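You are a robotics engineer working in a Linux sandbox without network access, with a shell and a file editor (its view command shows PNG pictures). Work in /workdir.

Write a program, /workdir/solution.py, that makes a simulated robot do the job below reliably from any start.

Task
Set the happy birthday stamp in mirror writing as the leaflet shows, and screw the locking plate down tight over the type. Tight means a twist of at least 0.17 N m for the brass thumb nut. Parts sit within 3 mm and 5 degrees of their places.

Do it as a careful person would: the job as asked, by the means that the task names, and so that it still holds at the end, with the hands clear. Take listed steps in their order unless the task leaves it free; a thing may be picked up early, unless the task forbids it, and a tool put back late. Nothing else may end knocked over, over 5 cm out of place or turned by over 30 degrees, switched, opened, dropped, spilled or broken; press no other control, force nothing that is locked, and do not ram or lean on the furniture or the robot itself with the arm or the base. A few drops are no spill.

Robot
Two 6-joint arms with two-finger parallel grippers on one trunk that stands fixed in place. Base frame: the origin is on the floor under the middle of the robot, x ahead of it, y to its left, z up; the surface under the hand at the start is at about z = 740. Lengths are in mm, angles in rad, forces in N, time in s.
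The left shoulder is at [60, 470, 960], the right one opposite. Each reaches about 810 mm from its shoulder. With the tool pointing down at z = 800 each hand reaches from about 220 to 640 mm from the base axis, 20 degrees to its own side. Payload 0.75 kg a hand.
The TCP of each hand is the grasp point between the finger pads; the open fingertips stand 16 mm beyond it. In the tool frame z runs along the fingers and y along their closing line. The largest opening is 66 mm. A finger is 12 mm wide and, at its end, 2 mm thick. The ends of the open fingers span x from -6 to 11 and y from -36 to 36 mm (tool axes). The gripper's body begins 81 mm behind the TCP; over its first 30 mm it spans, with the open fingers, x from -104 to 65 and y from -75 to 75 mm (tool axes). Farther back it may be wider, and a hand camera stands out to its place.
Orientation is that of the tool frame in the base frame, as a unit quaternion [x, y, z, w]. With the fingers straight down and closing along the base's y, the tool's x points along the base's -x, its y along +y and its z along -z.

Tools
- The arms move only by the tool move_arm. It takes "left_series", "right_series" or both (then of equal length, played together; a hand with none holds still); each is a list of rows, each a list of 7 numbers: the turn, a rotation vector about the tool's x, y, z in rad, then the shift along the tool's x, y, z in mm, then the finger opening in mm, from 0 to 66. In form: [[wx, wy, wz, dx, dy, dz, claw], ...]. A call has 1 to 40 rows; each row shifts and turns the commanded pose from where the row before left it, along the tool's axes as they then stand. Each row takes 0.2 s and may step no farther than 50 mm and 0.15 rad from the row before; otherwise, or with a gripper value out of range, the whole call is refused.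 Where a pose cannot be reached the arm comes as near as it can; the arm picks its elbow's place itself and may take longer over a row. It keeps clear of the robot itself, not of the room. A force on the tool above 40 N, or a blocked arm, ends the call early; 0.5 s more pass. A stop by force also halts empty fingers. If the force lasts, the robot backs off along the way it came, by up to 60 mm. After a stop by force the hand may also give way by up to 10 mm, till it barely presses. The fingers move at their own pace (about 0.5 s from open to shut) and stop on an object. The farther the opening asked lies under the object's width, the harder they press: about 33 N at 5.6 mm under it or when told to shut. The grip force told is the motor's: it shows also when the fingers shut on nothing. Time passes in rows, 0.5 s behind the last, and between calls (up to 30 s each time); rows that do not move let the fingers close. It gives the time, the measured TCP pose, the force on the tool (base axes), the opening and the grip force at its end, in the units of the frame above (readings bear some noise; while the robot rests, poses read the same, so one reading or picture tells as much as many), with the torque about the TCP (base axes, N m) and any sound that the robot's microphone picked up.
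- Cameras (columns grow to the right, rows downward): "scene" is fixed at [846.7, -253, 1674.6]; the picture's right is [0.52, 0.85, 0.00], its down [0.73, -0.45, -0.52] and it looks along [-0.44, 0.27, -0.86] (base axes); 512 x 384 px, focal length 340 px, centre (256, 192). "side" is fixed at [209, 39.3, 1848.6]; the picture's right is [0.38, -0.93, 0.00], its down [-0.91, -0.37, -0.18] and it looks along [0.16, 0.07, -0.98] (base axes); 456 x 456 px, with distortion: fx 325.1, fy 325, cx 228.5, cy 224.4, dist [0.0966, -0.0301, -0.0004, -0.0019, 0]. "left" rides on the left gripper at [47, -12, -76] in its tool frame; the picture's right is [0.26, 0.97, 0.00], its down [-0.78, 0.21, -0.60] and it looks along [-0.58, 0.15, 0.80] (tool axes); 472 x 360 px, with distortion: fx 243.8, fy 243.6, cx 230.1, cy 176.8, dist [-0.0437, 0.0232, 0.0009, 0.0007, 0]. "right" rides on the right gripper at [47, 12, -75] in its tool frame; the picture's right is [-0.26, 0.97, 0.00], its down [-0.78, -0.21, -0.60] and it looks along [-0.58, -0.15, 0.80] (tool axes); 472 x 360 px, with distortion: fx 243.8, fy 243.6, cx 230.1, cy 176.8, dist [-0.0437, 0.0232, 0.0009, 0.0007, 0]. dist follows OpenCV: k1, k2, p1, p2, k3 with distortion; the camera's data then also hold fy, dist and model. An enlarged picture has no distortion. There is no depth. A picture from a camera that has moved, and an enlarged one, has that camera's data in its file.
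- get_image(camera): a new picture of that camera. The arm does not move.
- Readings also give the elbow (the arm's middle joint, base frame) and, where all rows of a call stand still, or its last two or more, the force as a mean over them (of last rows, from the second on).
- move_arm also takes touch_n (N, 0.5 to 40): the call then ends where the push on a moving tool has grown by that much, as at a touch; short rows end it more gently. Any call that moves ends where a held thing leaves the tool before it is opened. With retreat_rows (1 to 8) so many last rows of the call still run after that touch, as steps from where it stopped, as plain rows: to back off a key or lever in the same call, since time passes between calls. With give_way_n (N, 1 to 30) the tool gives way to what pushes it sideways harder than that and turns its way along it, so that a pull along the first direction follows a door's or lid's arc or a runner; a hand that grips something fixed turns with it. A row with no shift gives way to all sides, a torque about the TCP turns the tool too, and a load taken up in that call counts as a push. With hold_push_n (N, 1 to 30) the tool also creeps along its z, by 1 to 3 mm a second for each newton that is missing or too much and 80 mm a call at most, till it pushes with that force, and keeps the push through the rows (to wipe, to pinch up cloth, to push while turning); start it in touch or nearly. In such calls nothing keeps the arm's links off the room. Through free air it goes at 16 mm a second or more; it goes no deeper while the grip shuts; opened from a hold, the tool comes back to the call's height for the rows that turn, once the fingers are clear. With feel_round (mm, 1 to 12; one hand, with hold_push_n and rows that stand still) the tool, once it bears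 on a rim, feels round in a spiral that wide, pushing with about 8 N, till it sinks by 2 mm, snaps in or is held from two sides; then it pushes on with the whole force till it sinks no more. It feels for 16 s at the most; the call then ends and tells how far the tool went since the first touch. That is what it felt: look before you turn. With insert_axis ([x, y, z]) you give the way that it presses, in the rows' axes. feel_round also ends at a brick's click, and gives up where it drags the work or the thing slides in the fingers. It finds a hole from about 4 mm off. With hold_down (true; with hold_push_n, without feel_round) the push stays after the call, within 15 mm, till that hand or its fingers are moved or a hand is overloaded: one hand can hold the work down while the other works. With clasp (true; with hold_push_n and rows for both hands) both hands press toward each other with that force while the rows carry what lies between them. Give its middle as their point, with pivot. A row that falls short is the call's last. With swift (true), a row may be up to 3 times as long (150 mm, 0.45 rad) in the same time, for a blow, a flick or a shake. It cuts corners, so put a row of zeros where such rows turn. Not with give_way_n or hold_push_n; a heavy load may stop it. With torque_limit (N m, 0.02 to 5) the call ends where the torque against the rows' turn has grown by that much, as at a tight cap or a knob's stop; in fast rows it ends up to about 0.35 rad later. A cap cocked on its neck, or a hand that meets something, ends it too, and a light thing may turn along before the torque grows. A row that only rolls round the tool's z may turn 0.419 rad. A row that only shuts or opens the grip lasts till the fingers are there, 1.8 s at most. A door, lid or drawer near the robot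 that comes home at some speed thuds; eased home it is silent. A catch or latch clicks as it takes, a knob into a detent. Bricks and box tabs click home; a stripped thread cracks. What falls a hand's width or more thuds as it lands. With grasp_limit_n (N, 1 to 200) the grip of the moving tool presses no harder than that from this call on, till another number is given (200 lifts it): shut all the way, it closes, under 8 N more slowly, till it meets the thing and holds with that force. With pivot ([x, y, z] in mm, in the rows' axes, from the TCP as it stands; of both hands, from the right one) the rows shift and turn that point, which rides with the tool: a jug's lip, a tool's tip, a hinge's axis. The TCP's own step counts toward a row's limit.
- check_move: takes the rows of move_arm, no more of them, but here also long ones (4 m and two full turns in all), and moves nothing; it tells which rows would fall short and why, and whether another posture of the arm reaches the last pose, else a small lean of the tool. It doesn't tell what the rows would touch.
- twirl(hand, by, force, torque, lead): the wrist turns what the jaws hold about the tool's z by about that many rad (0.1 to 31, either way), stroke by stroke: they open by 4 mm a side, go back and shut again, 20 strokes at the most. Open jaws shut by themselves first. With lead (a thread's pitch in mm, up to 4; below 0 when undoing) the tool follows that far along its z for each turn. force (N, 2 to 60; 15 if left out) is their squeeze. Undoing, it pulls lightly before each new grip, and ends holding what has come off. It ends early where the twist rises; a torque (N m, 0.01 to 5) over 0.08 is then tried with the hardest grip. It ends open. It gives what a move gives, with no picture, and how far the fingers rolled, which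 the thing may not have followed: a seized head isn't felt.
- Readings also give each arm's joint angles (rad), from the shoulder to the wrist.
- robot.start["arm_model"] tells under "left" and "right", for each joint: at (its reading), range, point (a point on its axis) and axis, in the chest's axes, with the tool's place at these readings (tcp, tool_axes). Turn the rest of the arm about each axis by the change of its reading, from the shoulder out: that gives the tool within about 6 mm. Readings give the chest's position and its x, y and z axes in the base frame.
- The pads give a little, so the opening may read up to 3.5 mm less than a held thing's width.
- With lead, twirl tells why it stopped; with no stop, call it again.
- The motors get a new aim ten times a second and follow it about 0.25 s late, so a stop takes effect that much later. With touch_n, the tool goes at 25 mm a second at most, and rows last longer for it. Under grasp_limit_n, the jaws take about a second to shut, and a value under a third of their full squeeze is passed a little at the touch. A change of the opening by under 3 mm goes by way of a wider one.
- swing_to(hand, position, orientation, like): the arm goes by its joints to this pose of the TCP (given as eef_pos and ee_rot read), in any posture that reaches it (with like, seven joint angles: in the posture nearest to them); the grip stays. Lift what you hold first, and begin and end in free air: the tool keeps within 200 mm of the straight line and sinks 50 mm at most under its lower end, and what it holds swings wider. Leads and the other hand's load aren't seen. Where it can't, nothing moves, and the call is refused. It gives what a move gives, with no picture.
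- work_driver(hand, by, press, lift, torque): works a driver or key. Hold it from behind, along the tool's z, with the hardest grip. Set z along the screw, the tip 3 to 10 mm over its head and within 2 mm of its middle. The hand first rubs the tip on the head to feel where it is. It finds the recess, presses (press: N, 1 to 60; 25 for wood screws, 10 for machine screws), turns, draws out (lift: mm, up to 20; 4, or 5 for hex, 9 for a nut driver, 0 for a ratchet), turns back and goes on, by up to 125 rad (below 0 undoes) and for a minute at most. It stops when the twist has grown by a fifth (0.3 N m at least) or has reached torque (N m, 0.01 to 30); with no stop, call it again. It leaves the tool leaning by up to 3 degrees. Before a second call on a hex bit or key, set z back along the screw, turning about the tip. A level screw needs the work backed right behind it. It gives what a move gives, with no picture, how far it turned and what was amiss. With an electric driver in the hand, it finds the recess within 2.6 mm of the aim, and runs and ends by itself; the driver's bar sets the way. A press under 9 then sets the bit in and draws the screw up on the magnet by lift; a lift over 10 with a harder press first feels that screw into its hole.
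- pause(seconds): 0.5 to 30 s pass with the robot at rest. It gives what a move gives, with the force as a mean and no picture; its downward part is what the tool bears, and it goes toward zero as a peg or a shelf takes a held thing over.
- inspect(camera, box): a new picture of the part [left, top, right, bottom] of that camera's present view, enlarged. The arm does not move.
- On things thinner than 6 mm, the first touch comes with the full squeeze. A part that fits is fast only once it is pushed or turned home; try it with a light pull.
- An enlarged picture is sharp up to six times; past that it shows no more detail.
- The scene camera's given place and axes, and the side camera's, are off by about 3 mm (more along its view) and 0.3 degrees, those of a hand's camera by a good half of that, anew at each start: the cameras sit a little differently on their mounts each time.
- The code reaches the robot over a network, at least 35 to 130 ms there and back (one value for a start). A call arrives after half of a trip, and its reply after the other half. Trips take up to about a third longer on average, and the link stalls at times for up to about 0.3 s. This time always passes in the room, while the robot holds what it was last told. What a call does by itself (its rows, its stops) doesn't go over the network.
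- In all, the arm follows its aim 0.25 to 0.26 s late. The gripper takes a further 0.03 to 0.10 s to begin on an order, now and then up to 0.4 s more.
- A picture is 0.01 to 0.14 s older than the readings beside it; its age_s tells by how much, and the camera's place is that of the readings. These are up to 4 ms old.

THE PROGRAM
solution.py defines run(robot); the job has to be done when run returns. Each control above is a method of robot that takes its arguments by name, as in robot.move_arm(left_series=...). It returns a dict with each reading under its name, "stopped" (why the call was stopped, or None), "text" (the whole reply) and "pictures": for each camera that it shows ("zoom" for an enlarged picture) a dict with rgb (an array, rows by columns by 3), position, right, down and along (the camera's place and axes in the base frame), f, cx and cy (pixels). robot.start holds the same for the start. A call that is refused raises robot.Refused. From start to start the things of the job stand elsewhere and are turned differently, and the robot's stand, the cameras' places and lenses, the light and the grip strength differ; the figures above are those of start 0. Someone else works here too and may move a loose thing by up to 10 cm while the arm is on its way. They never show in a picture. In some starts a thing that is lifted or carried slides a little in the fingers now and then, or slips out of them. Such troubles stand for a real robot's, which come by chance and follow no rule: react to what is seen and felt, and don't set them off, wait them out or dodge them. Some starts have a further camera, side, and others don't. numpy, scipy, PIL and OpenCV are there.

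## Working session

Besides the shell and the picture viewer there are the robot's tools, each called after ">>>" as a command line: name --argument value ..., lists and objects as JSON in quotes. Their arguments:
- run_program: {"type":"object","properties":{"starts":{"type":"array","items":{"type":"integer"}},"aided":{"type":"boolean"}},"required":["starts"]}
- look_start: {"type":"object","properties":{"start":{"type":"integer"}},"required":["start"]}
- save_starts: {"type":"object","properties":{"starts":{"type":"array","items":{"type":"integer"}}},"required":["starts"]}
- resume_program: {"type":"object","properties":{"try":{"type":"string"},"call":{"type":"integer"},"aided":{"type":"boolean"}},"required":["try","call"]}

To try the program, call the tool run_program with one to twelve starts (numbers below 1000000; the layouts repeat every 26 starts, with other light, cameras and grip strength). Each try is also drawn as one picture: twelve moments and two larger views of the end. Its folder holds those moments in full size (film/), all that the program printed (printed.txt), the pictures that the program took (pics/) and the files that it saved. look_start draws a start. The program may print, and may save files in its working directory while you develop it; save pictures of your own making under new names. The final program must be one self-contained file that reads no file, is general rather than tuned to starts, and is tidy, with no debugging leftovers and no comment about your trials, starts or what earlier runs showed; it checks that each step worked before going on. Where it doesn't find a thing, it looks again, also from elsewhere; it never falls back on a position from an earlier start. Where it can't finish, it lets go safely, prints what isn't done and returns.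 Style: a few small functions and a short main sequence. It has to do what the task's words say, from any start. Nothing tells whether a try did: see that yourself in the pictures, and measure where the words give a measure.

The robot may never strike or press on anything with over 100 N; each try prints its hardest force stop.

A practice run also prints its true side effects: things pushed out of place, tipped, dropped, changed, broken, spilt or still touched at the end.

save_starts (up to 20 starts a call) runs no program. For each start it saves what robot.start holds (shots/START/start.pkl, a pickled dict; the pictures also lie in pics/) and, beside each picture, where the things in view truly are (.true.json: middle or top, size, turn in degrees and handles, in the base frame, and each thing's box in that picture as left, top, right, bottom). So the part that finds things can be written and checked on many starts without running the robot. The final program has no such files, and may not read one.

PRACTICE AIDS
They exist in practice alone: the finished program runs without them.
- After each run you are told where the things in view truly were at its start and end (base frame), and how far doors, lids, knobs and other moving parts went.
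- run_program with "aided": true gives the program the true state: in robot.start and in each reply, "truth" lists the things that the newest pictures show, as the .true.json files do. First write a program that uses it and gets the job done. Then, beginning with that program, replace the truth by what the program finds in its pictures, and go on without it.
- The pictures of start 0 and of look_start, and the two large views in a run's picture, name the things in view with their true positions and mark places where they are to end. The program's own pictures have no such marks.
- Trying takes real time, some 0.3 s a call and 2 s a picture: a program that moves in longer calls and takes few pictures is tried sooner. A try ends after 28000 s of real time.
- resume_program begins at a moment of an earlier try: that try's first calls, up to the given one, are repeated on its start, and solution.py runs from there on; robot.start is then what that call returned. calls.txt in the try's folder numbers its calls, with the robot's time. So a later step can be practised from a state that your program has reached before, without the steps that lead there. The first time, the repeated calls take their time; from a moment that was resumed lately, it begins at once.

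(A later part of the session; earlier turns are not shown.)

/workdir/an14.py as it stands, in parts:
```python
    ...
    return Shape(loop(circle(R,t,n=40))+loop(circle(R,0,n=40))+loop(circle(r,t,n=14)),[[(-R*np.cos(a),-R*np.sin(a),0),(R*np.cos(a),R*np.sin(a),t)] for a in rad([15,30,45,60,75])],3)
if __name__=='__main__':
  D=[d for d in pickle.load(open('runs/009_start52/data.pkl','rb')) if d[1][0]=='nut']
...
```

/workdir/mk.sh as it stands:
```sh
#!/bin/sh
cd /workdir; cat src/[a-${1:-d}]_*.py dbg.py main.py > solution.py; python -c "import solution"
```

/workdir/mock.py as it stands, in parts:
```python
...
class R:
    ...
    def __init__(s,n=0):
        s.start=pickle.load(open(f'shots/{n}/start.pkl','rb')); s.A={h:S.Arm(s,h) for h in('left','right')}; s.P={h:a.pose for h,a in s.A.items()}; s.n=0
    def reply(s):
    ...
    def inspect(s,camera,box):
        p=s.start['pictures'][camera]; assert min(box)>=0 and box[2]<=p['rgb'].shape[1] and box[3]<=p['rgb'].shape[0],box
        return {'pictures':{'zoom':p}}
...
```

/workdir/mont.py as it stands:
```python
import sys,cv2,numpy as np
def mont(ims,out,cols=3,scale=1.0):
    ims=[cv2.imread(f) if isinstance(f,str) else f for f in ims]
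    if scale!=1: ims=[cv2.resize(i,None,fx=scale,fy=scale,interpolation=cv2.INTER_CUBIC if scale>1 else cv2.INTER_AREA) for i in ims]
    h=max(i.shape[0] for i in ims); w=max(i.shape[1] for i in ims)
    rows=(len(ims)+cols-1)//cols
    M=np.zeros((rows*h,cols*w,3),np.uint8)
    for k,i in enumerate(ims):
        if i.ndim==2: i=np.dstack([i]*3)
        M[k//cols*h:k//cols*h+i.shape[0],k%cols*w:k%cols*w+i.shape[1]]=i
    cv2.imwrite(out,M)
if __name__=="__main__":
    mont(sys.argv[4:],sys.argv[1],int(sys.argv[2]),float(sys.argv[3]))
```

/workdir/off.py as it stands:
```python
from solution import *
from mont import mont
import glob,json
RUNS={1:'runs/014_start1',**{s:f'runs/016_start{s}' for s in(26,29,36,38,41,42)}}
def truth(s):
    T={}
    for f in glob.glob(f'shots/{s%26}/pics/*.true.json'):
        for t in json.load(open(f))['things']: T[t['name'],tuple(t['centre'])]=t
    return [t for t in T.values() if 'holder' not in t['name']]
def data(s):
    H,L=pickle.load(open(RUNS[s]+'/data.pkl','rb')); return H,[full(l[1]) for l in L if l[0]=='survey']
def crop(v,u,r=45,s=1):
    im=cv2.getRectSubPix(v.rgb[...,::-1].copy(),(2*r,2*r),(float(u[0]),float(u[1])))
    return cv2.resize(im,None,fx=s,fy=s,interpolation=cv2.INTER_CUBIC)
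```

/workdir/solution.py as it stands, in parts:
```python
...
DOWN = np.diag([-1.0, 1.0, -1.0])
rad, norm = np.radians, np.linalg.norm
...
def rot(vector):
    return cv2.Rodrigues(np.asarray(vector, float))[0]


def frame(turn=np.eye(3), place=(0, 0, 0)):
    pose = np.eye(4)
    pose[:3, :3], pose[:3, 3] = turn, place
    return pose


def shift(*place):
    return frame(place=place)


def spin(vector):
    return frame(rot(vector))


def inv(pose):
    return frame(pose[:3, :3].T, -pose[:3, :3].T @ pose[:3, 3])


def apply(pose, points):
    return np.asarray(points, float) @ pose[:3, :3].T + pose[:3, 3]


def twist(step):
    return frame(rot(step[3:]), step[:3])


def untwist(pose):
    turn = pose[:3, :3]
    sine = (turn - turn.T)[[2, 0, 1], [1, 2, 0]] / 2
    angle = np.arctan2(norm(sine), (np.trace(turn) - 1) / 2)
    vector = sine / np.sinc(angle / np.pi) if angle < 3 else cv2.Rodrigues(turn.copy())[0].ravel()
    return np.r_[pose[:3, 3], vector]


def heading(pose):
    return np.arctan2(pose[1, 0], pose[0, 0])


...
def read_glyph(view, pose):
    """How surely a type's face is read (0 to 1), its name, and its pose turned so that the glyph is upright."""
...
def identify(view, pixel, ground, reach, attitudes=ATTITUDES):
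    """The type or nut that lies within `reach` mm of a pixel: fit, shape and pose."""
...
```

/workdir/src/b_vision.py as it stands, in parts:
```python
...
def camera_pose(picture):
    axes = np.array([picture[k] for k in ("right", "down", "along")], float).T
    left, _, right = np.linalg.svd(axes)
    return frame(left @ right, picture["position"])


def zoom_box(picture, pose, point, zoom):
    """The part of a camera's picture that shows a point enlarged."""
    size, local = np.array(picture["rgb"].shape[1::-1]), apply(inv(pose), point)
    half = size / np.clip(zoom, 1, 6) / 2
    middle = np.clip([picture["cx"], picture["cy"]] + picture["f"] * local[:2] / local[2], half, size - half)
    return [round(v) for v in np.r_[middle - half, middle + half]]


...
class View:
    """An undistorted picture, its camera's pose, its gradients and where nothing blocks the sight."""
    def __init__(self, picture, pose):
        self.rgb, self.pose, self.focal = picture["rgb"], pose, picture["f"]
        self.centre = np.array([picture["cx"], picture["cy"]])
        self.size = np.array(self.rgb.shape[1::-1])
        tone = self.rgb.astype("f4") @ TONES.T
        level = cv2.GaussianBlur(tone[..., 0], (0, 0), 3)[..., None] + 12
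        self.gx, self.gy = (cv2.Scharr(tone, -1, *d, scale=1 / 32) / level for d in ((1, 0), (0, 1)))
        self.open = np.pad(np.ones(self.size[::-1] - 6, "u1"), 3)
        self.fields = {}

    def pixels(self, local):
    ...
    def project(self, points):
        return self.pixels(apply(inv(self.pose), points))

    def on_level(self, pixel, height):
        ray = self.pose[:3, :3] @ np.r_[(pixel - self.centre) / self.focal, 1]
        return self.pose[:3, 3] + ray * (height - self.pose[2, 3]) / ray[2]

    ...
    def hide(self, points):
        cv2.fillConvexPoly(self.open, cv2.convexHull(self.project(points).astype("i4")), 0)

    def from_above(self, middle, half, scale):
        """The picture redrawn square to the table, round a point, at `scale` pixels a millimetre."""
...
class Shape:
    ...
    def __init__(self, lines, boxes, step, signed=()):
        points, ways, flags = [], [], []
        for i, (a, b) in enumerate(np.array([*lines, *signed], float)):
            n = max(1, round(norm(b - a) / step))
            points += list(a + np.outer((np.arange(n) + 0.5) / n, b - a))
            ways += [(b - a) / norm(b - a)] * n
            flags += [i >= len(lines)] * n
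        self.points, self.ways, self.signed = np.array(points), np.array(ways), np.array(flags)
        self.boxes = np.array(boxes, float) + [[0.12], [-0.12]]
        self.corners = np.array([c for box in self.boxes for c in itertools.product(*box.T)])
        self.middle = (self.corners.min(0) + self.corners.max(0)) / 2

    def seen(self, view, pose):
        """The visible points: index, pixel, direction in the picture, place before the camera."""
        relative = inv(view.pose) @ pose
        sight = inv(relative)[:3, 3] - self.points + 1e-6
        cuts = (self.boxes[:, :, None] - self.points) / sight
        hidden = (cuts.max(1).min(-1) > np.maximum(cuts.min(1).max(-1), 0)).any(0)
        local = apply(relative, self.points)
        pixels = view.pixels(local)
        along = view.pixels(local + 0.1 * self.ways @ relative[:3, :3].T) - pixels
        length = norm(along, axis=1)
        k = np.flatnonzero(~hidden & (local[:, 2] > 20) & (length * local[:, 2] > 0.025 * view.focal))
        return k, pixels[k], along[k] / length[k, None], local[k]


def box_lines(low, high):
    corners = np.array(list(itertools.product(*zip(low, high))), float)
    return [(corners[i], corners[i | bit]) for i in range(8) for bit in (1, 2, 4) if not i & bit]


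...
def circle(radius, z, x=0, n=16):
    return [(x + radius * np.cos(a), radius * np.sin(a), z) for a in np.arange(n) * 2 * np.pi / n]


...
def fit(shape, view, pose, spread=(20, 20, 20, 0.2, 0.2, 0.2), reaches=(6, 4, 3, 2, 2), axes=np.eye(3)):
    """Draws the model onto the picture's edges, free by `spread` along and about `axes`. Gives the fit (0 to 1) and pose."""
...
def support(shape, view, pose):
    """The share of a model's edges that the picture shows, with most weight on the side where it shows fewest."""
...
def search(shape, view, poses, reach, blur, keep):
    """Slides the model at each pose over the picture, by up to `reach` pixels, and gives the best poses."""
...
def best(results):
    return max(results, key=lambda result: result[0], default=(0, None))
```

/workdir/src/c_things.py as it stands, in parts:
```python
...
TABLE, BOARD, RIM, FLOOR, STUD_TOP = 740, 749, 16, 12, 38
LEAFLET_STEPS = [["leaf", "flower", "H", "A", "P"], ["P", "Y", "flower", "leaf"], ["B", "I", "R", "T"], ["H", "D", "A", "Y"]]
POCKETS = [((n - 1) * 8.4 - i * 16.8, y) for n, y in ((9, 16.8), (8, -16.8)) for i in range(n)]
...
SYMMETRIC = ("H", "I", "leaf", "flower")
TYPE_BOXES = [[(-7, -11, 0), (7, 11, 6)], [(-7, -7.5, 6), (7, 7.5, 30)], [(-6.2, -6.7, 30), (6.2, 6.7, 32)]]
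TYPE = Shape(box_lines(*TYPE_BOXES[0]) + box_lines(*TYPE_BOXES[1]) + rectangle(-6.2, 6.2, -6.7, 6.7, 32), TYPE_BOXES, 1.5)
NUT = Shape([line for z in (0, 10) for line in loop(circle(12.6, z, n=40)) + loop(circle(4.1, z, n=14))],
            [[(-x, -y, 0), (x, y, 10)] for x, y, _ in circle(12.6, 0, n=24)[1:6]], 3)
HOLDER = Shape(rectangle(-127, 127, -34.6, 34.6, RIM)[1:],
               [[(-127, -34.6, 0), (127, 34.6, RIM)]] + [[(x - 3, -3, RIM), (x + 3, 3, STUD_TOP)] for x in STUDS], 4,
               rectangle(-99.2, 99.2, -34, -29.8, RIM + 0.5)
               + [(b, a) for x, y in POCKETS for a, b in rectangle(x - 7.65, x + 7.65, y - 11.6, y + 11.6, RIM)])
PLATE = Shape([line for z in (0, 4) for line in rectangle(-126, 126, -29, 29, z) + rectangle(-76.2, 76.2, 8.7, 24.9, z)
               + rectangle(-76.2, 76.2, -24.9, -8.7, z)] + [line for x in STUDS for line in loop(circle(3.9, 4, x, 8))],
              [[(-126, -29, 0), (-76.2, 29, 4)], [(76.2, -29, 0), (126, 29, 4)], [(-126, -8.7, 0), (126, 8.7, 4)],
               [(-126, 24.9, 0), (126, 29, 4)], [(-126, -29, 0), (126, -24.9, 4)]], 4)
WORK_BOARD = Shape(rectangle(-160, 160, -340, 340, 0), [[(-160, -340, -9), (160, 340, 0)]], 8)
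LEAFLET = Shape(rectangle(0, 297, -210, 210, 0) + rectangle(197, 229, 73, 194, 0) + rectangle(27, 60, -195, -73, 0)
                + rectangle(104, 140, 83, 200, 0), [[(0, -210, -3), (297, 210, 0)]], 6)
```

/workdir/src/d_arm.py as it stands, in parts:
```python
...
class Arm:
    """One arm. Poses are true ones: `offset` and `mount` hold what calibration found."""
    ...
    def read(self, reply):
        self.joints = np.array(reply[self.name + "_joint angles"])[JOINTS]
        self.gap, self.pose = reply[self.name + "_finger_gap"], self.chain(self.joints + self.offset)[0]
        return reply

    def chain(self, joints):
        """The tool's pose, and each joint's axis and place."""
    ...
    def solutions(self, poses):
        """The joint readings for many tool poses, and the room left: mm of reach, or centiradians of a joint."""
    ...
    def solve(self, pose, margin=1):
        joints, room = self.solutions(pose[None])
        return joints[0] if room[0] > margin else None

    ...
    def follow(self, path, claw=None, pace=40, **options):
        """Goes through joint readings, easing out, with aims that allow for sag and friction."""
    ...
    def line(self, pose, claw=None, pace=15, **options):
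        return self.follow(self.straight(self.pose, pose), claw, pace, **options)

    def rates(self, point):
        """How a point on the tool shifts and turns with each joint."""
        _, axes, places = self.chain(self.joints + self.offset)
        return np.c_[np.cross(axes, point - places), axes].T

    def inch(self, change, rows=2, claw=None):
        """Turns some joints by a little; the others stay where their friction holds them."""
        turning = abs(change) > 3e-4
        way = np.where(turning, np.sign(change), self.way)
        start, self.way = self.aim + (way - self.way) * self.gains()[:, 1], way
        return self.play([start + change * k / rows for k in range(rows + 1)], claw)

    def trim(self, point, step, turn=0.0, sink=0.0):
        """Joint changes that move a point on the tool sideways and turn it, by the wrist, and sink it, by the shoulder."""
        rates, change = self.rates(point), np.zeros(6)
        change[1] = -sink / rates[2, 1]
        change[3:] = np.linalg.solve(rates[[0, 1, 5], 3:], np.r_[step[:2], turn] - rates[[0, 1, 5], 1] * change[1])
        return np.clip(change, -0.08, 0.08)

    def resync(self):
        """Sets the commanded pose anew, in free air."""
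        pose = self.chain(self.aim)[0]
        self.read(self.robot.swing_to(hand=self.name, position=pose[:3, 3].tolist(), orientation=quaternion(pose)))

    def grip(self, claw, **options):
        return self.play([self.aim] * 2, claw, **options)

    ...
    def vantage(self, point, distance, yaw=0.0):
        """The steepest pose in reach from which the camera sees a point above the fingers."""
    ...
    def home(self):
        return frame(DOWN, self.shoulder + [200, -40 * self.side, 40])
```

```bash
cd /workdir && python - <<'E'
s=open('src/d_arm.py').read()
s=s.replace('''        turning = abs(change) > 3e-4
        way = np.where(turning, np.sign(change), self.way)
''','''        way = np.sign(change) * (abs(change) > 3e-4)
''').replace('''the others stay where their friction holds them''','''the others' aims go to where friction holds them best''')
open('src/d_arm.py','w').write(s)
s=open('src/b_vision.py').read()
s=s.replace("        self.fields = {}\n","        self.fields, self.blocks = {}, []\n")
s=s.replace('''        sight = inv(relative)[:3, 3] - self.points + 1e-6
        cuts = (self.boxes[:, :, None] - self.points) / sight
        hidden = (cuts.max(1).min(-1) > np.maximum(cuts.min(1).max(-1), 0)).any(0)
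''','''        hidden = np.zeros(len(self.points), bool)
        for place, boxes in [(pose, self.boxes), *view.blocks]:
            points = apply(inv(place) @ pose, self.points)
            cuts = (boxes[:, :, None] - points) / (apply(inv(place), view.pose[:3, 3]) - points + 1e-6)
            hidden |= (cuts.max(1).min(-1) > np.maximum(cuts.min(1).max(-1), 0)).any(0)
''')
s=s.replace('''        self.corners = np.array([c for box in self.boxes for c in itertools.product(*box.T)])
''','''        self.corners = np.concatenate([corners_of(box) for box in boxes])
''')
s=s.replace('''def box_lines(low, high):
    corners = np.array(list(itertools.product(*zip(low, high))), float)
''','''def corners_of(box):
    return np.array(list(itertools.product(*zip(*box))), float)


def box_lines(box):
    corners = corners_of(box)
''')
open('src/b_vision.py','w').write(s)
s=open('src/c_things.py').read()
s=s.replace("box_lines(*TYPE_BOXES[0]) + box_lines(*TYPE_BOXES[1])","box_lines(TYPE_BOXES[0]) + box_lines(TYPE_BOXES[1])")
open('src/c_things.py','w').write(s)
E
cat > src/e_calib.py <<'E'


# ---------------------------------------------------------------- the large things, and calibration on the holder

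def fixed_views(robot, point, width):
    """Enlarged pictures of the fixed cameras, about `width` mm wide at the point."""
    views = []
    for name in sorted(set(robot.start["pictures"]) & {"scene", "side"}):
        picture = robot.start["pictures"][name]
        pose = camera_pose(picture)
        zoom = picture["rgb"].shape[0] * norm(pose[:3, 3] - point) / picture["f"] / width
        views.append(View(robot.inspect(camera=name, box=zoom_box(picture, pose, point, zoom))["pictures"]["zoom"], pose))
    return views


def anywhere(shape, view, middle, yaws, reach, base=np.eye(4)):
    """A large thing up to `reach` mm from `middle`, at one of the yaws: fit and pose."""
    poses = [shift(*middle) @ spin(Z * yaw) @ base for yaw in rad(yaws)]
    half = reach + np.ptp(shape.corners, axis=0).max() / 2
    above = view.from_above(apply(poses[0], shape.middle), half, 230 / half)
    poses = search(shape, above, poses, int(reach * 230 / half), 2.6, 6)
    if shape is HOLDER:
        poses = [p @ spin(Z * turn) @ shift(8.4 * k, 0, 0) for p in poses for turn in (0, np.pi) for k in range(-2, 3)]
        poses = search(shape, above, poses, 3, 1.5, 10)
    return best(fit(shape, view, pose, (6, 6, 1.5, 0.01, 0.01, 0.05), (4, 3, 2)) for pose in poses)


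def level(pose, height):
    return shift(*pose[:2, 3], height) @ spin(Z * heading(pose))


def holder_near(view, guess, rough):
    """The holder where it is expected; `rough` if the arm is not calibrated yet."""
    sight = guess[:3, 3] - view.pose[:3, 3]
    poses = [shift(*sight * k) @ guess @ spin(Z * yaw) for k in ((-0.06, -0.03, 0, 0.03, 0.06) if rough else (0,))
             for yaw in rad(np.arange(-10, 10.1, 1.25) if rough else (-1.5, 0, 1.5))]
    found = best(fit(HOLDER, view, p) for p in search(HOLDER, view, poses, 60 if rough else 16, 3, 6 if rough else 2))
    if found[1] is None or not rough:
        return found
    return best([found] + [fit(HOLDER, view, found[1] @ shift(x, 0, 0)) for x in (-16.8, 16.8)])


def adjust(arms, sightings, guess):
    """Joint offsets, camera mounts and the holder's place that explain all sightings of the holder."""
    spread = np.r_[np.tile([0.05] * 6 + [1.5] * 3 + [0.004] * 3, 2), 7, 7, 0.015]

    def unpack(x):
        x = x * spread
        for arm, part in zip(arms, x[:24].reshape(2, 12)):
            arm.offset, arm.mount = part[:6], arm.nominal_mount @ twist(part[6:])
            arm.pose = arm.chain(arm.joints + arm.offset)[0]
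        return guess @ shift(*x[24:26], 0) @ spin(Z * x[26])

    def misfit(x):
        back = inv(unpack(x))
        return np.concatenate([x, *(untwist(back @ arm.chain(joints + arm.offset)[0] @ arm.mount @ seen)
                                    / [0.8, 0.8, 1.2, 0.015, 0.006, 0.005] for arm, joints, seen in sightings)])

    result = least_squares(misfit, np.zeros(27), loss="soft_l1", f_scale=2, ftol=1e-4)
    STATE["resid"] = result.fun[27:].reshape(-1, 6)
    return unpack(result.x)


def calibrate(arms, guess):
    """Looks at the holder from several sides with each hand. Gives the holder's pose."""
    holder, sightings = guess, []
    for arm in arms:
        count = 0
        for yaw, distance in ((0, 230), (0.3, 180), (1.5, 170), (2.9, 190), (-0.6, 150), (-1.7, 170), (-2.8, 190), (0.8, 240)):
            middle = apply(holder, Z * RIM)
            pose = arm.vantage(middle, distance, heading(holder) % np.pi - np.pi / 2 + yaw * arm.side)
            if pose is None or count == 6:
                continue
            arm.follow([arm.solve(pose)])
            view = arm.look(middle, distance / 160)
            score, seen = holder_near(view, holder, count < 2)
            note("cal", view, [(HOLDER, seen)], score)
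            if score > 0.35:
                sightings.append((arm, arm.joints, inv(view.pose) @ seen))
                holder, count = adjust(arms, sightings, guess), count + 1
        arm.follow([arm.solve(arm.home())])
        arm.parked = True
    return holder
E
cat > src/g_world.py <<'E'


# ---------------------------------------------------------------- what lies where

class Thing:
    def __init__(self, shape, pose, name=None):
        self.shape, self.pose, self.name, self.score = shape, pose, name, 0

    def middle(self):
        return apply(self.pose, self.shape.middle)

    def corners(self):
        return apply(self.pose, self.shape.corners)


class Relief:
    """The height of what stands on the table, on a 1 mm grid: as it is, and widened by 2, 6 and 20 mm."""

    def __init__(self, solids):
        height = np.full((1600, 1100), TABLE, "i2")
        for corners in sorted(solids, key=lambda corners: corners[:, 2].max()):
            hull = cv2.convexHull(np.round((corners[:, :2] + [0, 800]) * 8).astype("i4"))
            cv2.fillConvexPoly(height, hull, round(corners[:, 2].max()), shift=3)
        self.maps = [cv2.dilate(height, np.ones((2 * margin + 1,) * 2)) for margin in (0, 2, 5, 20)]

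    def depth(self, points, margin):
        """How deep the deepest of the points is in it."""
        column, row = np.moveaxis(np.clip(points[..., :2] + [0.5, 800.5], 0, [1099, 1599]).astype(int), -1, 0)
        return (self.maps[margin][row, column] - points[..., 2]).max(-1)


class Bench:
    """All that is known of the work. `things` are the loose parts, `placed` those that are in the holder."""

    def __init__(self, robot):
        self.robot, self.arms = robot, [Arm(robot, name) for name in ("right", "left")]
        self.things, self.placed, self.load = [], [], None
        self.holder = self.board = self.leaflet = self.battens = None

    def ground(self, point):
        return BOARD if (abs(apply(inv(self.board), point)[:2]) < (160, 340)).all() else TABLE

    def relief(self, without=None):
        solids = [corners_of([(0, -700, 0), (190, 700, 850)]), apply(self.board, WORK_BOARD.corners)]
        solids += [apply(self.leaflet, corners_of([(x, -215, 0), (x + 9, 215, 0)])) for x in range(0, 297, 9)]
        solids += [apply(self.battens, corners_of([(x - 6, -44, -8), (x + 6, 44, 0)])) for x in (-90, 90)]
        things = [Thing(HOLDER, self.holder)] + [Thing(t.shape, self.holder @ t.pose) for t in self.placed]
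        for thing in things + [t for t in self.things if t is not without]:
            solids += list(thing.corners().reshape(-1, 8, 3))
        return Relief(solids)

    def travel(self, arm, pose, claw=None):
        """Takes a hand to a pose in free air, over all that is in the way; the other arm goes home first."""
        for other in self.arms:
            if other is not arm and not other.parked and not arm.parked * 0:
                self.fly(other, other.home(), 66)
                other.parked = True
        return self.fly(arm, pose, claw)

    def fly(self, arm, pose, claw):
        relief, points = self.relief(), hand_points(np.array([20.0]), 23)[0]
        if self.load and self.load[0] is arm:
            points = np.r_[points, apply(self.load[1].pose, np.r_[self.load[1].shape.points, self.load[1].shape.corners])]
        end = arm.solutions(pose[None])[0][0]
        path = np.linspace(arm.joints, end, 2 + int(abs(end - arm.joints).max() / 0.08))
        for joints in path:
            for _ in range(4):
                hand = apply(arm.chain(joints + arm.offset)[0], points)
                lack = max(relief.depth(hand, 3) + 12, BOARD + 45 - hand[:, 2].min())
                joints[1] -= max(lack, 0) / norm(hand[0, :2] - arm.shoulder[:2])
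        return arm.follow([*path, end], claw)

    def look_at(self, arm, point, zoom):
        """A hand's picture, in which the holder and what is in it block the sight."""
        view = arm.look(point, zoom)
        boxes = [apply(t.pose, box) + [[-0.7], [0.7]] for t in self.placed if t.shape is TYPE for box in t.shape.boxes]
        view.blocks = [(self.holder, np.array([*HOLDER.boxes, *boxes]))]
        return view

    def update(self, thing, view, score, pose):
        score += view.focal / norm(pose[:3, 3] - view.pose[:3, 3]) / 10
        if thing.shape is TYPE:
            sure, name, turned = read_glyph(view, pose)
            if sure > 0.72 and abs(turned[:3, 0] @ pose[:3, 0]) > 0.5:
                thing.name, thing.pose, thing.score = name, turned, score
                return
            if thing.name and pose[:3, 0] @ thing.pose[:3, 0] < 0:
                pose = pose @ spin(Z * np.pi)
        if score > thing.score:
            thing.pose, thing.score = pose @ shift(0, 0, 10) @ spin(X * np.pi) if thing.shape is NUT and pose[2, 2] < 0 else pose, score

    def observe(self, view, reach=18, besides=None):
        """Enters the types and nuts that a picture shows."""
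        clear, scale = view.open.copy(), view.focal / norm(view.on_level(view.size / 2, BOARD) - view.pose[:3, 3])
        for shape, pose in [(HOLDER, self.holder), (LEAFLET, self.leaflet @ shift(12, 0, 0)), (PLATE, self.battens)]:
            view.hide(apply(pose, shape.corners * [1.03, 1.1 if shape is not LEAFLET else 1, 1]))
        for thing in [besides] if besides else []:
            view.hide(apply(thing.pose, (thing.shape.corners - thing.shape.middle) * 1.3 + thing.shape.middle))
        spots, view.open, done = view.spots(min(scale, 3)), clear, []
        for pixel in spots[:12]:
            point = view.on_level(pixel, BOARD + 10)
            if apply(inv(self.board), point)[0] < -215 or any(norm(pixel - other) < 14 * scale for other in done):
                continue
            score, shape, pose = identify(view, pixel, self.ground(point), reach)
            if score > 0.36:
                middle = apply(pose, shape.middle)
                done.append(view.project(middle))
                near = [t for t in self.things if t.shape is shape and norm((t.middle() - middle)[:2]) < 17]
                if not near:
                    near = [Thing(shape, pose, "nut" if shape is NUT else None)]
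                    self.things += near
                self.update(near[0], view, score, pose)
        note("observe", view, [(t.shape, t.pose) for t in self.things])

    def visit(self, point, distance):
        """Looks at a place with the nearer hand."""
        for arm in sorted(self.arms, key=lambda arm: norm(arm.shoulder - point)):
            pose = arm.vantage(point, distance)
            if pose is not None:
                self.travel(arm, pose, 66)
                return self.observe(self.look_at(arm, point, 2.4 if distance > 200 else 1.6))

    def tiles(self):
        """Places that cover the table, in an order that is quick to go through."""
        return [apply(self.board, (x, side * y, 15)) for side in (-1, 1) for i, y in enumerate((410, 245, 80))
                for x in (-145, -25, 95, 215)[::(-1) ** i]]
E
cat > src/h_plan.py <<'E'


# ---------------------------------------------------------------- grasps and plans

HOVER = 42
FINGER_POINTS = np.array([(x, side, side * k, 16 - up, 2 + 0.29 * min(up, 64)) for up in np.r_[0:30:2.5, 30:96:8]
                          for x in np.linspace(-4 - 0.16 * up, 7.5 + 0.27 * up, 4) for side in (1, -1) for k in (0, 0.5, 1)])
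BODY_POINTS = np.array([(x, y, z) for x in np.linspace(-104, 65, 14) for y in np.linspace(-75, 75, 13) for z in (-77, -125)
                        if z > -100 or abs(y) == 75 or x in (-104, 65)])


def hand_points(widths, play):
    """Points on the hand, for each width, while the fingers open from it by `play` a side."""
    x, side, share, z, thick = FINGER_POINTS.T
    y = side * (widths[:, None] / 2 - 0.6) + share * (np.minimum(play, 33.6 - widths[:, None] / 2) + thick)
    fingers = np.stack(np.broadcast_arrays(x, y, z), -1)
    return np.concatenate([fingers, np.broadcast_to(BODY_POINTS, (len(widths), *BODY_POINTS.shape))], 1)


class Grasps:
    """Ways to hold a thing: the tool's pose on it, its width there, a cost, and a further cost for fitting it so."""

    def __init__(self, entries):
        point, closing, approach, depth, along, self.widths, self.costs, self.final = map(np.array, zip(*entries))
        self.poses = np.array([frame(np.c_[np.cross(c, a), c, a], p) @ shift(-x, 0, d - 16)
                               for p, c, a, d, x in zip(point, closing, approach, depth, along)])


def leaning(closing, degrees):
    return rot(closing * rad(degrees)) @ -Z


def tip_depth(reach, degrees):
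    """How far the tips go past a point if their lower corner is to be `reach` below it."""
    return (reach - 5.75 * abs(np.sin(rad(degrees)))) / np.cos(rad(degrees))


GRASPS = {
    TYPE: Grasps([(23 * Z, c, leaning(c, a), depth, 2.2 + x, 14 + abs(c[1]), (8 - depth) / 4 + abs(x) / 10,
                   (a / 20) ** 2 if c[1] and abs(a) <= 40 and depth > 4 else np.inf)
                  for c in (X, -X, Y, -Y) for a in range(-130, 131, 10) for depth in (8, 5, 2)
                  for x in ((0, -2, 2) if c[1] and abs(a) <= 30 else (0,))]
                 + [(16.6 * Z, c, rot(Z * rad(a)) @ X, depth, 2.2, 33.3, 4 - depth / 4, np.inf)
                    for c in (Z, -Z) for a in range(0, 360, 15) for depth in (5, 2)]),
    NUT: Grasps([(5 * Z, c, leaning(c, a), tip_depth(3.6, a), 0.0, 25.2, 0, (a / 4) ** 2 if abs(a) <= 20 else np.inf)
                 for c in np.array(circle(1, 0, n=24)) for a in (0, 10, -10, 20, -20, 30, -30, 42, -42, 55, -55)]),
    PLATE: Grasps([((x, 0, 2), c, leaning(c, a), tip_depth(4.5, a), 1.7, 58, (x / 25) ** 2, 0)
                   for c in (Y, -Y) for a in range(-55, 56, 5) for x in (0, 20, -20, 40, -40, 60, -60)])}


def rate(bench, relief, shape, pose, play, slack=0):
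    """The cost of each grasp, for each arm, on a thing at a pose, and the tool's poses; `slack` turns these by some degrees."""
    grasps = GRASPS[shape]
    tools = pose @ grasps.poses
    tips, turn = tools[:, :3, 3] + 12 * tools[:, :3, 2], spin(Z * rad(slack))
    tools = turn @ tools
    tools[:, :3, 3] += tips - apply(turn, tips)
    tilt, roll = np.arccos(np.clip(-tools[:, 2, 2], -1, 1)), np.arcsin(np.clip(tools[:, 2, 1], -1, 1))
    room = np.array([np.minimum(*(arm.solutions(shift(0, 0, up) @ tools)[1] for up in (0, HOVER))) for arm in bench.arms])
    costs = np.where((room > 4) & (tilt < 1.1) & (abs(roll) < 0.45), np.maximum(25 - room, 0) ** 2 / 150, np.inf)
    costs += grasps.costs + (tilt / 0.5) ** 2 + (roll / 0.15) ** 2 + (slack / 8) ** 2
    k = np.flatnonzero(np.isfinite(costs).any(0))
    points = hand_points(grasps.widths[k], play) @ tools[k, :3, :3].transpose(0, 2, 1) + tools[k, None, :3, 3]
    hit, close, near = (relief.depth(points, margin) for margin in range(3))
    costs[:, k] += 30 * np.clip(hit, 0, 4) + 2 * np.clip(close + 1, 0, 1.5) + 0.4 * np.clip(near + 2.5, 0, 2.5)
    return costs, tools


def standing(shape, turn, point):
    """A thing's pose with its middle over a point and its lowest corner at that point's height."""
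    return frame(turn, point - Z * ((shape.corners - shape.middle) @ turn[2]).min()) @ shift(*-shape.middle)


def free_spots(bench, relief):
    """Free places on the board: the best for both arms, and for each of them."""
    grid = apply(bench.board, [(x, y, 0) for x in range(-130, 131, 10) for y in range(-310, 311, 10)])
    ring = np.array(circle(14, 0) + circle(26, 10))
    grid = grid[relief.depth(grid[:, None] + ring * [0.3, 0.3, 0], 3) < 1]
    crowd = 25 * (relief.depth(grid[:, None] + ring * [1, 1, 0] + 12 * Z, 3) > 0)
    spans = np.array([norm(grid[:, :2] - arm.shoulder[:2], axis=1) for arm in bench.arms])
    spots = []
    for cost in (spans.max(0), spans.max(0), *np.maximum(spans, 440)):
        taken = sum(1000 * (norm(grid - spot, axis=1) < 45) for spot in spots)
        spots.append(grid[np.argmin(cost + crowd + taken + spans.max(0) / 20)])
    return spots


def plan(bench, thing, goals):
    """The next move that brings a thing toward one of the goals, or upright if there is none.

    Gives cost, arm, the tool's pose for taking it, the grasp's number, where to put it, and whether that is a goal.
    """
    relief, shape = bench.relief(thing), thing.shape
    lowest = min(thing.corners(), key=lambda corner: corner[2])
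    drop = bench.ground(lowest) - lowest[2] if shape is not PLATE else 0
    drop *= abs(drop) < 12
    ways = [rate(bench, relief, shape, shift(0, 0, drop) @ thing.pose, 10, slack) for slack in (0, 12, -12, 24, -24)[:3 if shape is PLATE else 5]]
    here = np.min([costs for costs, _ in ways], 0)
    stops = [(goal, rate(bench, relief, shape, goal, 5.5)[0] + GRASPS[shape].final, 0) for goal in goals]

    def cheapest(costs, stops):
        return min(((costs + there).min() + rest, i) for i, (_, there, rest) in enumerate(stops)) if stops else (0, 0)

    lying = [level_turn(thing.pose[:3, :3])] if shape is TYPE else []
    for attitudes, enough in (([np.eye(3)], 16), (lying, 60)):
        if shape is PLATE or stops and cheapest(here, stops)[0] < enough:
            break
        poses = [standing(shape, rot(Z * yaw) @ turn, spot) for spot in free_spots(bench, relief) for turn in attitudes
                 for yaw in rad(np.arange(0, 360, 30))]
        ratings = [rate(bench, relief, shape, pose, 8)[0] for pose in poses]
        stops += [(pose, costs, 8 + cheapest(costs, stops)[0]) for pose, costs in zip(poses, ratings)]
    cost, i = cheapest(here, stops)
    arm, k = np.unravel_index(np.argmin(here + stops[i][1]), here.shape)
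    tools = min(ways, key=lambda way: way[0][arm, k])[1]
    return cost, bench.arms[arm], shift(0, 0, -drop) @ tools[k], k, stops[i][0], i < len(goals)


def level_turn(turn):
    """The way of lying flat that is nearest to a type's orientation."""
    return max((rot(rad(tilt)) for tilt in (90 * Y, -90 * Y, 98 * X, -98 * X)), key=lambda flat: flat[2] @ turn[2])
E
cat > src/i_skills.py <<'E'


# ---------------------------------------------------------------- taking and putting

def refit(shape, view, pose, reach, spread, axes=np.eye(3)):
    """A thing up to `reach` mm from where it is expected: how well it is seen, and its pose."""
    scale = view.focal / norm(pose[:3, 3] - view.pose[:3, 3])
    poses = [pose] + search(shape, view, [pose], 4 * round(reach * scale / 4), 4, 1)
    poses = [fit(shape, view, start, spread, axes=axes)[1] for start in poses]
    return best((support(shape, view, pose), pose) for pose in poses)


def settle(arm, pose, claw=None):
    """Moves the tool straight to a pose and takes out what is left sideways with the wrist."""
    arm.line(pose, claw)
    tip = apply(arm.pose, 12 * Z)
    miss = apply(pose, 12 * Z) - tip
    say("  settle", miss)
    if abs(miss[2]) > 2:
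        arm.line(pose)
        tip = apply(arm.pose, 12 * Z)
        miss = apply(pose, 12 * Z) - tip
    if norm(miss[:2]) > 0.8:
        arm.inch(arm.trim(tip, miss), 1)


def check_load(bench, view):
    """Measures how the load sits in the fingers; False if it is gone."""
    arm, load = bench.load
    if arm.gap < 8:
        return False
    pose, axes = arm.pose @ load.pose, arm.pose[:3, :3]
    score, seen = refit(load.shape, view, pose, 3, (2, 1, 2, 0.015, 0.05, 0.015), axes)
    if score < 0.4:
        pivot = arm.pose @ shift(2, 0, 8)
        poses = [pivot @ spin(Y * a) @ inv(pivot) @ pose for a in rad(np.arange(-30, 31, 6))]
        score, seen = best([(score, seen)] + [refit(load.shape, view, p, 8, (3, 1, 3, 0.02, 0.1, 0.02), axes) for p in poses])
    say("  held", score, deg(inv(pose) @ seen), arm.gap)
    if score > 0.25:
        load.pose = inv(arm.pose) @ seen
    return True


def pick(bench, thing, goals):
    """Takes a thing. Gives where it is to go and whether that is one of the goals, or None if it is not in the hand."""
    for _ in range(4):
        cost, arm, tool, k, destination, final = plan(bench, thing, goals)
        say("plan", thing.name, thing.middle().round(), arm.name, cost, final, "tilt", np.degrees(np.arccos(-tool[2, 2])), k)
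        if not np.isfinite(cost):
            raise GaveUp(f"the {thing.name or 'type'} is out of reach")
        bench.travel(arm, shift(0, 0, HOVER) @ tool, 66)
        view, before, name = bench.look_at(arm, thing.middle(), 1.5), thing.pose, thing.name
        score, seen = refit(thing.shape, view, before, 12, (8, 8, 6, 0.04, 0.04, 0.1))
        note("hover", view, [(thing.shape, seen)], score)
        say("  hover", score, deg(inv(before) @ seen))
        if score < 0.4:
            bench.things.remove(thing)
            bench.observe(view)
            return None
        thing.score = 0
        bench.update(thing, view, score, seen)
        change = untwist(inv(before) @ thing.pose)
        if thing.name != name:
            return None
        if norm(change[:3]) < 10 and norm(change[3:]) < 0.12:
            break
    tool, grasps = thing.pose @ inv(before) @ tool, GRASPS[thing.shape]
    settle(arm, tool, min(66, grasps.widths[k] + 19))
    arm.grip(0)
    gap = arm.gap
    if abs(gap + 1.2 - grasps.widths[k]) > 2.5:
        say("  missed", gap)
        arm.grip(min(66, grasps.widths[k] + 19))
        arm.line(shift(0, 0, HOVER) @ arm.pose)
        return None
    bench.things.remove(thing)
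    bench.load, thing.pose = (arm, thing), inv(grasps.poses[k])
    arm.line(shift(0, 0, HOVER) @ arm.pose)
    view = bench.look_at(arm, apply(arm.pose, 16 * Z), 2)
    held = check_load(bench, view)
    note("lifted", view, [(thing.shape, arm.pose @ thing.pose)])
    return (destination, final) if held else None


def let_go(bench, play):
    """Opens the fingers a little and draws the hand up. Gives the thing, at the pose where it was left."""
    (arm, thing), bench.load = bench.load, None
    thing.pose, thing.score = arm.pose @ thing.pose, 0
    arm.grip(min(66, arm.gap + 2 * play + 1.2))
    arm.line(shift(0, 0, HOVER) @ arm.pose)
    return thing


def put_down(bench, pose):
    """Sets the load on the board and looks how it stands."""
    arm, load = bench.load
    bench.travel(arm, shift(0, 0, HOVER) @ pose @ inv(load.pose))
    if not check_load(bench, bench.look_at(arm, apply(arm.pose, 16 * Z), 2)):
        return
    arm.line(shift(0, 0, -3) @ pose @ inv(load.pose), pace=12)
    say("  put", deg(inv(pose) @ arm.pose @ load.pose))
    thing = let_go(bench, 8)
    arm.grip(66)
    view = bench.look_at(arm, thing.middle(), 1.5)
    score, seen = refit(thing.shape, view, pose, 10, (8, 8, 6, 0.04, 0.04, 0.1))
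    note("put", view, [(thing.shape, seen)], score)
    say("  stands", score, deg(inv(pose) @ seen))
    if score > 0.4:
        bench.things.append(thing)
        bench.update(thing, view, score, seen)
    else:
        bench.observe(view)


# ---------------------------------------------------------------- fitting parts to the holder

def sight(bench, goal, zoom, wide=False):
    """From one picture: the holder's pose and the load's, or None if the load is gone."""
    arm, load = bench.load
    view = bench.look_at(arm, apply(bench.holder @ goal, 12 * Z), zoom)
    if not check_load(bench, view):
        return None
    pose = arm.pose @ load.pose
    view.blocks.append((pose, load.shape.boxes + [[-0.7], [0.7]]))
    poses = [bench.holder] + search(HOLDER, view, [bench.holder], 20, 3, 1)
    score, holder = best(fit(HOLDER, view, p, (4, 4, 4, 0.008, 0.008, 0.03)) for p in poses)
    say("  holder", score, deg(inv(bench.holder) @ holder), "load", deg(inv(holder @ goal) @ pose))
    view.blocks.pop()
    note("sight", view, [(load.shape, pose), (HOLDER, holder)], score, arm.name, arm.joints, arm.aim, goal)
    return holder, pose


def insert(bench, goal):
    """Lowers the held type into its pocket, steering by the hand's camera. True if it is seated."""
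    arm, load = bench.load
    gaps = [t.pose[0, 3] - goal[0, 3] for t in bench.placed if norm(t.pose[:3, 3] - goal[:3, 3]) < 20]
    aside = -3.0 * np.sign(gaps).sum()
    bench.travel(arm, bench.holder @ shift(aside, 0, HOVER + 2) @ goal @ inv(load.pose))
    seen = sight(bench, goal, 1.3)
    if seen is None:
        return False
    arm.line(seen[0] @ shift(aside / 2, 0, 8.5) @ goal @ inv(load.pose))
    for attempt in range(4):
        for look in range(6):
            seen = sight(bench, goal, 1.8)
            if seen is None:
                return False
            holder, pose = seen
            target = holder @ goal
            foot, miss = pose[:3, 3], apply(target, (RIM - FLOOR) * Z) - pose[:3, 3]
            turn, arc = untwist(inv(pose) @ target)[5], arm.rates(foot)[:3, 1]
            step = miss - arc * miss[2] / arc[2]
            say("   step", step, np.degrees(turn), -miss[2])
            if miss[2] < -8 or miss[2] > -0.3:
                arm.line(holder @ shift(aside / 4, 0, 8.5) @ goal @ inv(load.pose))
            elif norm(step) < 0.3 and abs(turn) < 0.015:
                break
            else:
                arm.inch(arm.trim(foot, step, turn * (abs(turn) > 0.008)))
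        change = arm.trim(foot, arc * miss[2] / arc[2], 0, 8 - miss[2])
        change[5] = 0
        arm.inch(change * [0, 1, 0, 0.4, 0.4, 0], 4)
        seen = sight(bench, goal, 1.8)
        if seen is None:
            return False
        offset = untwist(inv(seen[0] @ goal) @ seen[1])
        say("   DOWN", attempt, offset[:3])
        if offset[2] < 1.5:
            bench.holder = level(seen[0], BOARD)
            return True
        arm.line(seen[0] @ shift(0, 0, 8.5) @ goal @ inv(load.pose))
    return False


class GaveUp(Exception):
    pass
E
cat > dbg.py <<'E'


import pickle, time
np.set_printoptions(precision=2,suppress=True,linewidth=200)
def draw(view,items,s=1):
    im=cv2.resize((255*(view.rgb[...,::-1]/255.)**.75*(.6+.4*view.open[...,None])).astype("u1"),None,fx=s,fy=s,interpolation=cv2.INTER_CUBIC)
    for (shape,pose),col in zip(items,[(0,255,0),(255,0,255),(255,255,0)]*20):
        if pose is None: continue
        for u in shape.seen(view,pose)[1]:
            if abs(u).max()<3000: cv2.circle(im,tuple(int(x) for x in np.round(((u+.5)*s-.5)*8)),7,col,-1,cv2.LINE_AA,3)
    return im
def deg(M):
    x=untwist(M); return np.r_[x[:3],np.degrees(x[3:])]
def lite(v): return dict(jpg=cv2.imencode('.jpg',v.rgb,[cv2.IMWRITE_JPEG_QUALITY,97])[1],f=v.focal,cx=v.centre[0],cy=v.centre[1],pose=v.pose,png=cv2.imencode('.png',v.open)[1],blocks=list(v.blocks))
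def full(d):
    if 'jpg' in d: d=dict(d,rgb=cv2.imdecode(d['jpg'],1),open=cv2.imdecode(d['png'],0))
    v=View(d,d['pose']); v.open=d['open'].copy(); v.blocks=list(d.get('blocks',[])); return v
LOG=[]; STATE={}; TEXT=[]
SHAPES=dict(TYPE=TYPE,NUT=NUT,HOLDER=HOLDER,PLATE=PLATE,WORK_BOARD=WORK_BOARD,LEAFLET=LEAFLET); SNAME={v:k for k,v in SHAPES.items()}
def note(tag,view,items,*more):
    LOG.append((tag,lite(view),[(SNAME[s],p) for s,p in items],*more))
def say(*a):
    TEXT.append(f"[{len(LOG)} t{STATE.get('t',0):.0f} c{STATE.get('n',0)}] "+" ".join(f"{x:.2f}" if isinstance(x,(float,np.floating)) else str(x) for x in a))
class Spy:
    def __init__(s,r): s.r=r; s.start=r.start; s.Refused=r.Refused
    def __getattr__(s,n):
        def f(**k):
            STATE['n']=STATE.get('n',0)+1; x=getattr(s.r,n)(**k); STATE['t']=x.get('t',STATE.get('t',0)); STATE['last']=x; return x
        return f
def dev(f):
    def run(robot):
        import traceback
        try: f(Spy(robot))
        except Exception: TEXT.append(traceback.format_exc()); print(TEXT[-1][-600:])
        open('log.txt','w').write("\n".join(TEXT)+"\n"); pickle.dump(LOG,open('data.pkl','wb')); print("cpu",round(time.process_time()),"t",STATE.get('t'))
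    return run
E
cat > src/j_main.py <<'E'


# ---------------------------------------------------------------- the job

def get_bearings(bench):
    """Finds holder, plate, board and leaflet, calibrates both arms, and looks over the table."""
    robot, middle = bench.robot, np.array([490.0, 20, BOARD])
    for arm in bench.arms:
        arm.resync()
        arm.follow([arm.solve(arm.home())], 66)
    close, wide = fixed_views(robot, middle, 480), fixed_views(robot, middle + 130 * X, 900)
    found = [best(anywhere(HOLDER, view, middle - 30 * X, np.arange(0, 360, 2.5), 160) for view in close),
             best(anywhere(PLATE, view, middle + (95, 0, 8), np.arange(0, 180, 2.5), 160) for view in close),
             best(anywhere(WORK_BOARD, view, middle, np.arange(-12, 12.1), 140) for view in wide)]
    bench.board, bench.battens = level(found[2][1], BOARD), level(found[1][1], BOARD + 8)
    found.append(best(anywhere(LEAFLET, view, apply(bench.board, 200 * X), np.arange(-25, 25.1), 90, spin(-Y * rad(60))) for view in wide))
    bench.leaflet = found[3][1]
    for view in close + wide:
        note("fixed", view, [(s, f[1]) for s, f in zip((HOLDER, PLATE, WORK_BOARD, LEAFLET), found)])
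    say("fixed", *[np.r_[f[0], f[1][:2, 3]] for f in found])
    bench.things.append(Thing(PLATE, bench.battens, "plate"))
    bench.holder = calibrate(bench.arms, level(found[0][1], BOARD))
    say("cal", deg(bench.holder), STATE["resid"].std(0), len(STATE["resid"]))
    for point in bench.tiles():
        bench.visit(point, 300)
    say("survey", len(bench.things), *[f"{t.name}{t.middle().round().astype(int).tolist()}" for t in bench.things])


def find(bench, name, goal, lost):
    """The loose part of that name, else a type that is still unread; looks round until there is one."""
    shoulder = min((arm.shoulder for arm in bench.arms), key=lambda shoulder: norm(shoulder - goal))
    for point in [None, lost] + sorted(bench.tiles(), key=lambda tile: norm(tile - lost)):
        if point is not None:
            bench.visit(point, 300)
        for wanted in (name, None) if name != "nut" else (name,):
            things = [t for t in bench.things if t.name == wanted]
            if things:
                return min(things, key=lambda thing: norm(thing.middle() - shoulder))
    raise GaveUp(f"no {name} is to be seen")


def fetch(bench, name, goals):
    """Gets a part into a hand that can bring it to one of the goals (in the holder's frame). Gives that goal."""
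    lost = bench.holder[:3, 3]
    for _ in range(14):
        thing = find(bench, name, apply(bench.holder, goals[0][:3, 3]), lost)
        lost = thing.middle()
        move = pick(bench, thing, [bench.holder @ goal for goal in goals] if thing.name else [])
        if move and move[1]:
            return inv(bench.holder) @ move[0]
        if move:
            put_down(bench, move[0])
            lost = move[0][:3, 3]
        bench.load = None
    raise GaveUp(f"the {name} could not be taken")


def set_type(bench, name, pocket):
    seat = shift(*pocket, FLOOR)
    goal = fetch(bench, name, [seat, seat @ spin(Z * np.pi)][:1 + (name in SYMMETRIC)])
    if not insert(bench, goal):
        raise GaveUp("insert")
    arm = bench.load[0]
    thing = let_go(bench, 5.5)
    view = bench.look_at(arm, thing.middle(), 1.5)
    score, seen = refit(TYPE, view, bench.holder @ goal, 3, (3, 3, 3, 0.02, 0.02, 0.03))
    note("set", view, [(TYPE, seen)], score)
    say("SET", name, score, deg(inv(bench.holder @ goal) @ seen), read_glyph(view, seen)[:2])
    bench.placed.append(Thing(TYPE, seat, name))


def set_types(bench):
    pockets = iter(POCKETS)
    for step in LEAFLET_STEPS:
        for name, pocket in sorted(zip(step, pockets), key=lambda pair: abs(pair[1][0])):
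            set_type(bench, name, pocket)
E
cat > main.py <<'E'
@dev
def run(robot):
    bench=Bench(robot)
    get_bearings(bench)
    set_types(bench)
E
sed -i 's/ and not arm.parked \* 0//' src/g_world.py; sed -i 's/\${1:-d}/${1:-z}/' mk.sh; ./mk.sh; wc -l solution.py
```

```text
1158 solution.py
```

```bash
cd /workdir && cat > plantest.py <<'E'
from off import *
import sys
BOARDS={0:(438,-16,205,47,-1),1:(544,38,212,-45,-8),2:(490,37,217,-59,4),3:(491,35,211,-6,-2),4:(494,34,200,-10,-3),5:(438,-12,222,5,-11.6),6:(490,34,188,10,1),7:(493,-15,213,1,2.5),8:(486,-20,190,-20,-3),9:(442,-16,195,-65,1),10:(487,-16,211,-70,-3.5),11:(483,13,228,-18,-5),12:(493,-12,191,-26,-2),13:(490,-19,217,-21,5),14:(487,-18,182,60,0),15:(490,-14,188,-75,2),16:(438,-10,190,56,-1),17:(488,86,192,58,0),18:(492,30,185,61,3),19:(489,85,227,-7,0)}
class R:
    def __init__(s,n): s.start=pickle.load(open(f'shots/{n}/start.pkl','rb'))
def world(n):
    b=Bench(R(n)); x,y,lx,ly,a=BOARDS[n]; b.board=shift(x,y,BOARD); b.leaflet=b.board@shift(lx,ly,0)@spin(Z*rad(a))@spin(-Y*rad(60)); b.battens=b.board@shift(95,0,8)@spin(-Z*np.pi/2)
    h=[t for f in glob.glob(f'shots/{n}/pics/*.true.json') for t in json.load(open(f))['things'] if 'holder' in t['name']][0]
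    b.holder=shift(*h['centre'][:2],BOARD)@spin(Z*rad(h['yaw'])); b.things=[Thing(PLATE,b.battens,'plate')]
    for t in truth(n):
        nm=t['name'].replace('letter ','').replace(' type',''); nm=nm.upper() if len(nm)==1 else nm
        turn=rot(Z*rad(t['yaw']))@rot(rad(t['tilt'])*(X if t['tilt']==98 else Y))
        b.things.append(Thing(TYPE,frame(turn,t['centre'])@shift(0,0,-16.5),nm))
    return b
if __name__=='__main__':
  for n in map(int,sys.argv[1:]):
    b=world(n); pockets=iter(POCKETS); out=[]; t0=time.process_time()
    for step in LEAFLET_STEPS:
        for name,pocket in sorted(zip(step,pockets),key=lambda p:abs(p[1][0])):
            seat=shift(*pocket,FLOOR); goals=[b.holder@g for g in [seat,seat@spin(Z*np.pi)][:1+(name in SYMMETRIC)]]
            sh=min((a.shoulder for a in b.arms),key=lambda s:norm(s-goals[0][:3,3])); T=[t for t in b.things if t.name==name]
            if T:
                th=min(T,key=lambda t:norm(t.middle()-sh)); s=name[0]+':'
                for it in range(5):
                    cost,arm,tool,k,dest,final=plan(b,th,goals); s+=f"{arm.name[0]}{cost:.0f}"
                    th.pose=dest
                    if final: s+=f"/{np.degrees(np.arccos(-tool[2,2])):.0f}"; break
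                b.things.remove(th); out.append(s)
            b.placed.append(Thing(TYPE,seat,name))
    p=b.things[0]; cost,arm,tool,k,dest,final=plan(b,p,[b.holder@shift(0,0,21)@spin(Z*a) for a in(0,np.pi)])
    print(n,' '.join(out),'plate',round(cost),deg(GRASPS[PLATE].poses[k])[0].round(),round(np.degrees(np.arccos(-tool[2,2]))),round(time.process_time()-t0),flush=True)
E
export OMP_NUM_THREADS=1; (python plantest.py 0 1 2 3 4 5 6 7 8 9 > o1.txt 2>&1 & python plantest.py 10 11 12 13 14 15 16 17 18 19 > o2.txt 2>&1; wait); cat o1.txt o2.txt
```

```text
0 P:r0/10 A:l7/10 H:r1/0 f:l10/20 l:r3/20 P:r5/10 Y:r6/10 f:l1/0 l:l40l18l1/0 T:l1/10 R:l13/20 I:r1/0 B:r1/0 H:l2/10 D:l1/0 plate 7 29.0 30 7
Traceback (most recent call last):
  File "/workdir/plantest.py", line 31, in <module>
    print(n,' '.join(out),'plate',round(cost),deg(GRASPS[PLATE].poses[k])[0].round(),round(np.degrees(np.arccos(-tool[2,2]))),round(time.process_time()-t0),flush=True)
                                  ~~~~~^^^^^^
OverflowError: cannot convert float infinity to integer
10 P:r2/20 A:l10r2/10 H:r3/20 f:l11r2/10 l:l10r1/10 P:l4/20 Y:l3/20 f:l19l2/10 l:l2/10 T:r17r0/10 R:l10/20 I:r10/30 B:r1/0 H:l5/10 D:l2/10 plate 12 31.0 40 10
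11 P:l1/10 A:l9/10 H:r2/10 f:r2/10 l:r4/20 P:r9/20 Y:r10l2/10 f:l2/0 l:l1/0 T:l20l1/10 R:l10r1/10 I:r1/10 B:r1/0 H:l2/10 D:l36l17l1/0 plate 12 -31.0 40 10
12 P:r3/10 A:l8/10 H:r3/10 f:l15r7/20 l:l16r8/20 P:l2/10 Y:r11/20 f:l2/10 l:l5/20 T:r1/0 R:l19l9/20 I:r2/10 B:r2/10 H:l2/10 D:l2/10 plate 23 69.0 30 6
13 P:r15/10 A:l16r2/10 H:r2/10 f:l10r2/10 l:r1/0 P:l13l4/20 Y:l3/10 f:l2/10 l:l2/10 T:r0/10 R:l10/20 I:r1/0 B:r1/0 H:l3/10 D:l2/10 plate 12 31.0 40 7
14 P:r2/20 A:l11r3/10 H:r2/10 f:r2/10 l:r1/0 P:l4/20 Y:r10/20 f:l2/10 l:l2/10 T:r2/10 R:l9r1/10 I:r18r1/0 B:r2/0 H:l3/10 D:l2/10 plate 12 31.0 40 7
15 P:l0/0 A:l1/0 H:l1/0 f:l1/0 l:l1/0 P:l10/10 Y:r11l2/0 f:l2/0 l:l4/0 T:l6/10 R:l1/0 I:r9l1/0 B:r10l1/0 H:r10l2/0 D:l3/0 plate 15 30.0 45 8
16 P:r0/10 A:l7/10 H:r1/0 f:l30l18r1/0 l:r1/10 P:r10l2/10 Y:r10l2/10 f:l1/0 l:l24l1/0 T:r0/0 R:l5/10 I:r1/0 B:r1/0 H:l2/10 D:l1/0 plate 7 29.0 30 11
17 P:l0/0 A:l3/0 H:l29l3/0 f:l5/10 l:l6/10 P:l1/0 Y:l1/0 f:l1/0 l:l1/0 T:l0/0 R:l1/0 I:r4/20 B:r6/10 H:r9l1/0 D:l1/0 plate 8 -9.0 30 5
18 P:l1/10 A:r22r5/20 H:l8/20 f:l9/20 l:l10r2/10 P:l14/40 Y:r10l2/10 f:l18l1/0 l:l2/0 T:l0/10 R:l12r3/10 I:r7/30 B:r2/10 H:r33r18l2/0 D:l1/0 plate 12 -31.0 40 12
19 P:l1/10 A:l2/0 H:l4/0 f:l5/10 l:l6/10 P:l13/40 Y:r10l1/0 f:l1/0 l:l1/0 T:r7/30 R:l2/0 I:r5/20 B:l12l3/0 H:r12l1/0 D:l1/0 plate 8 -9.0 30 6
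```

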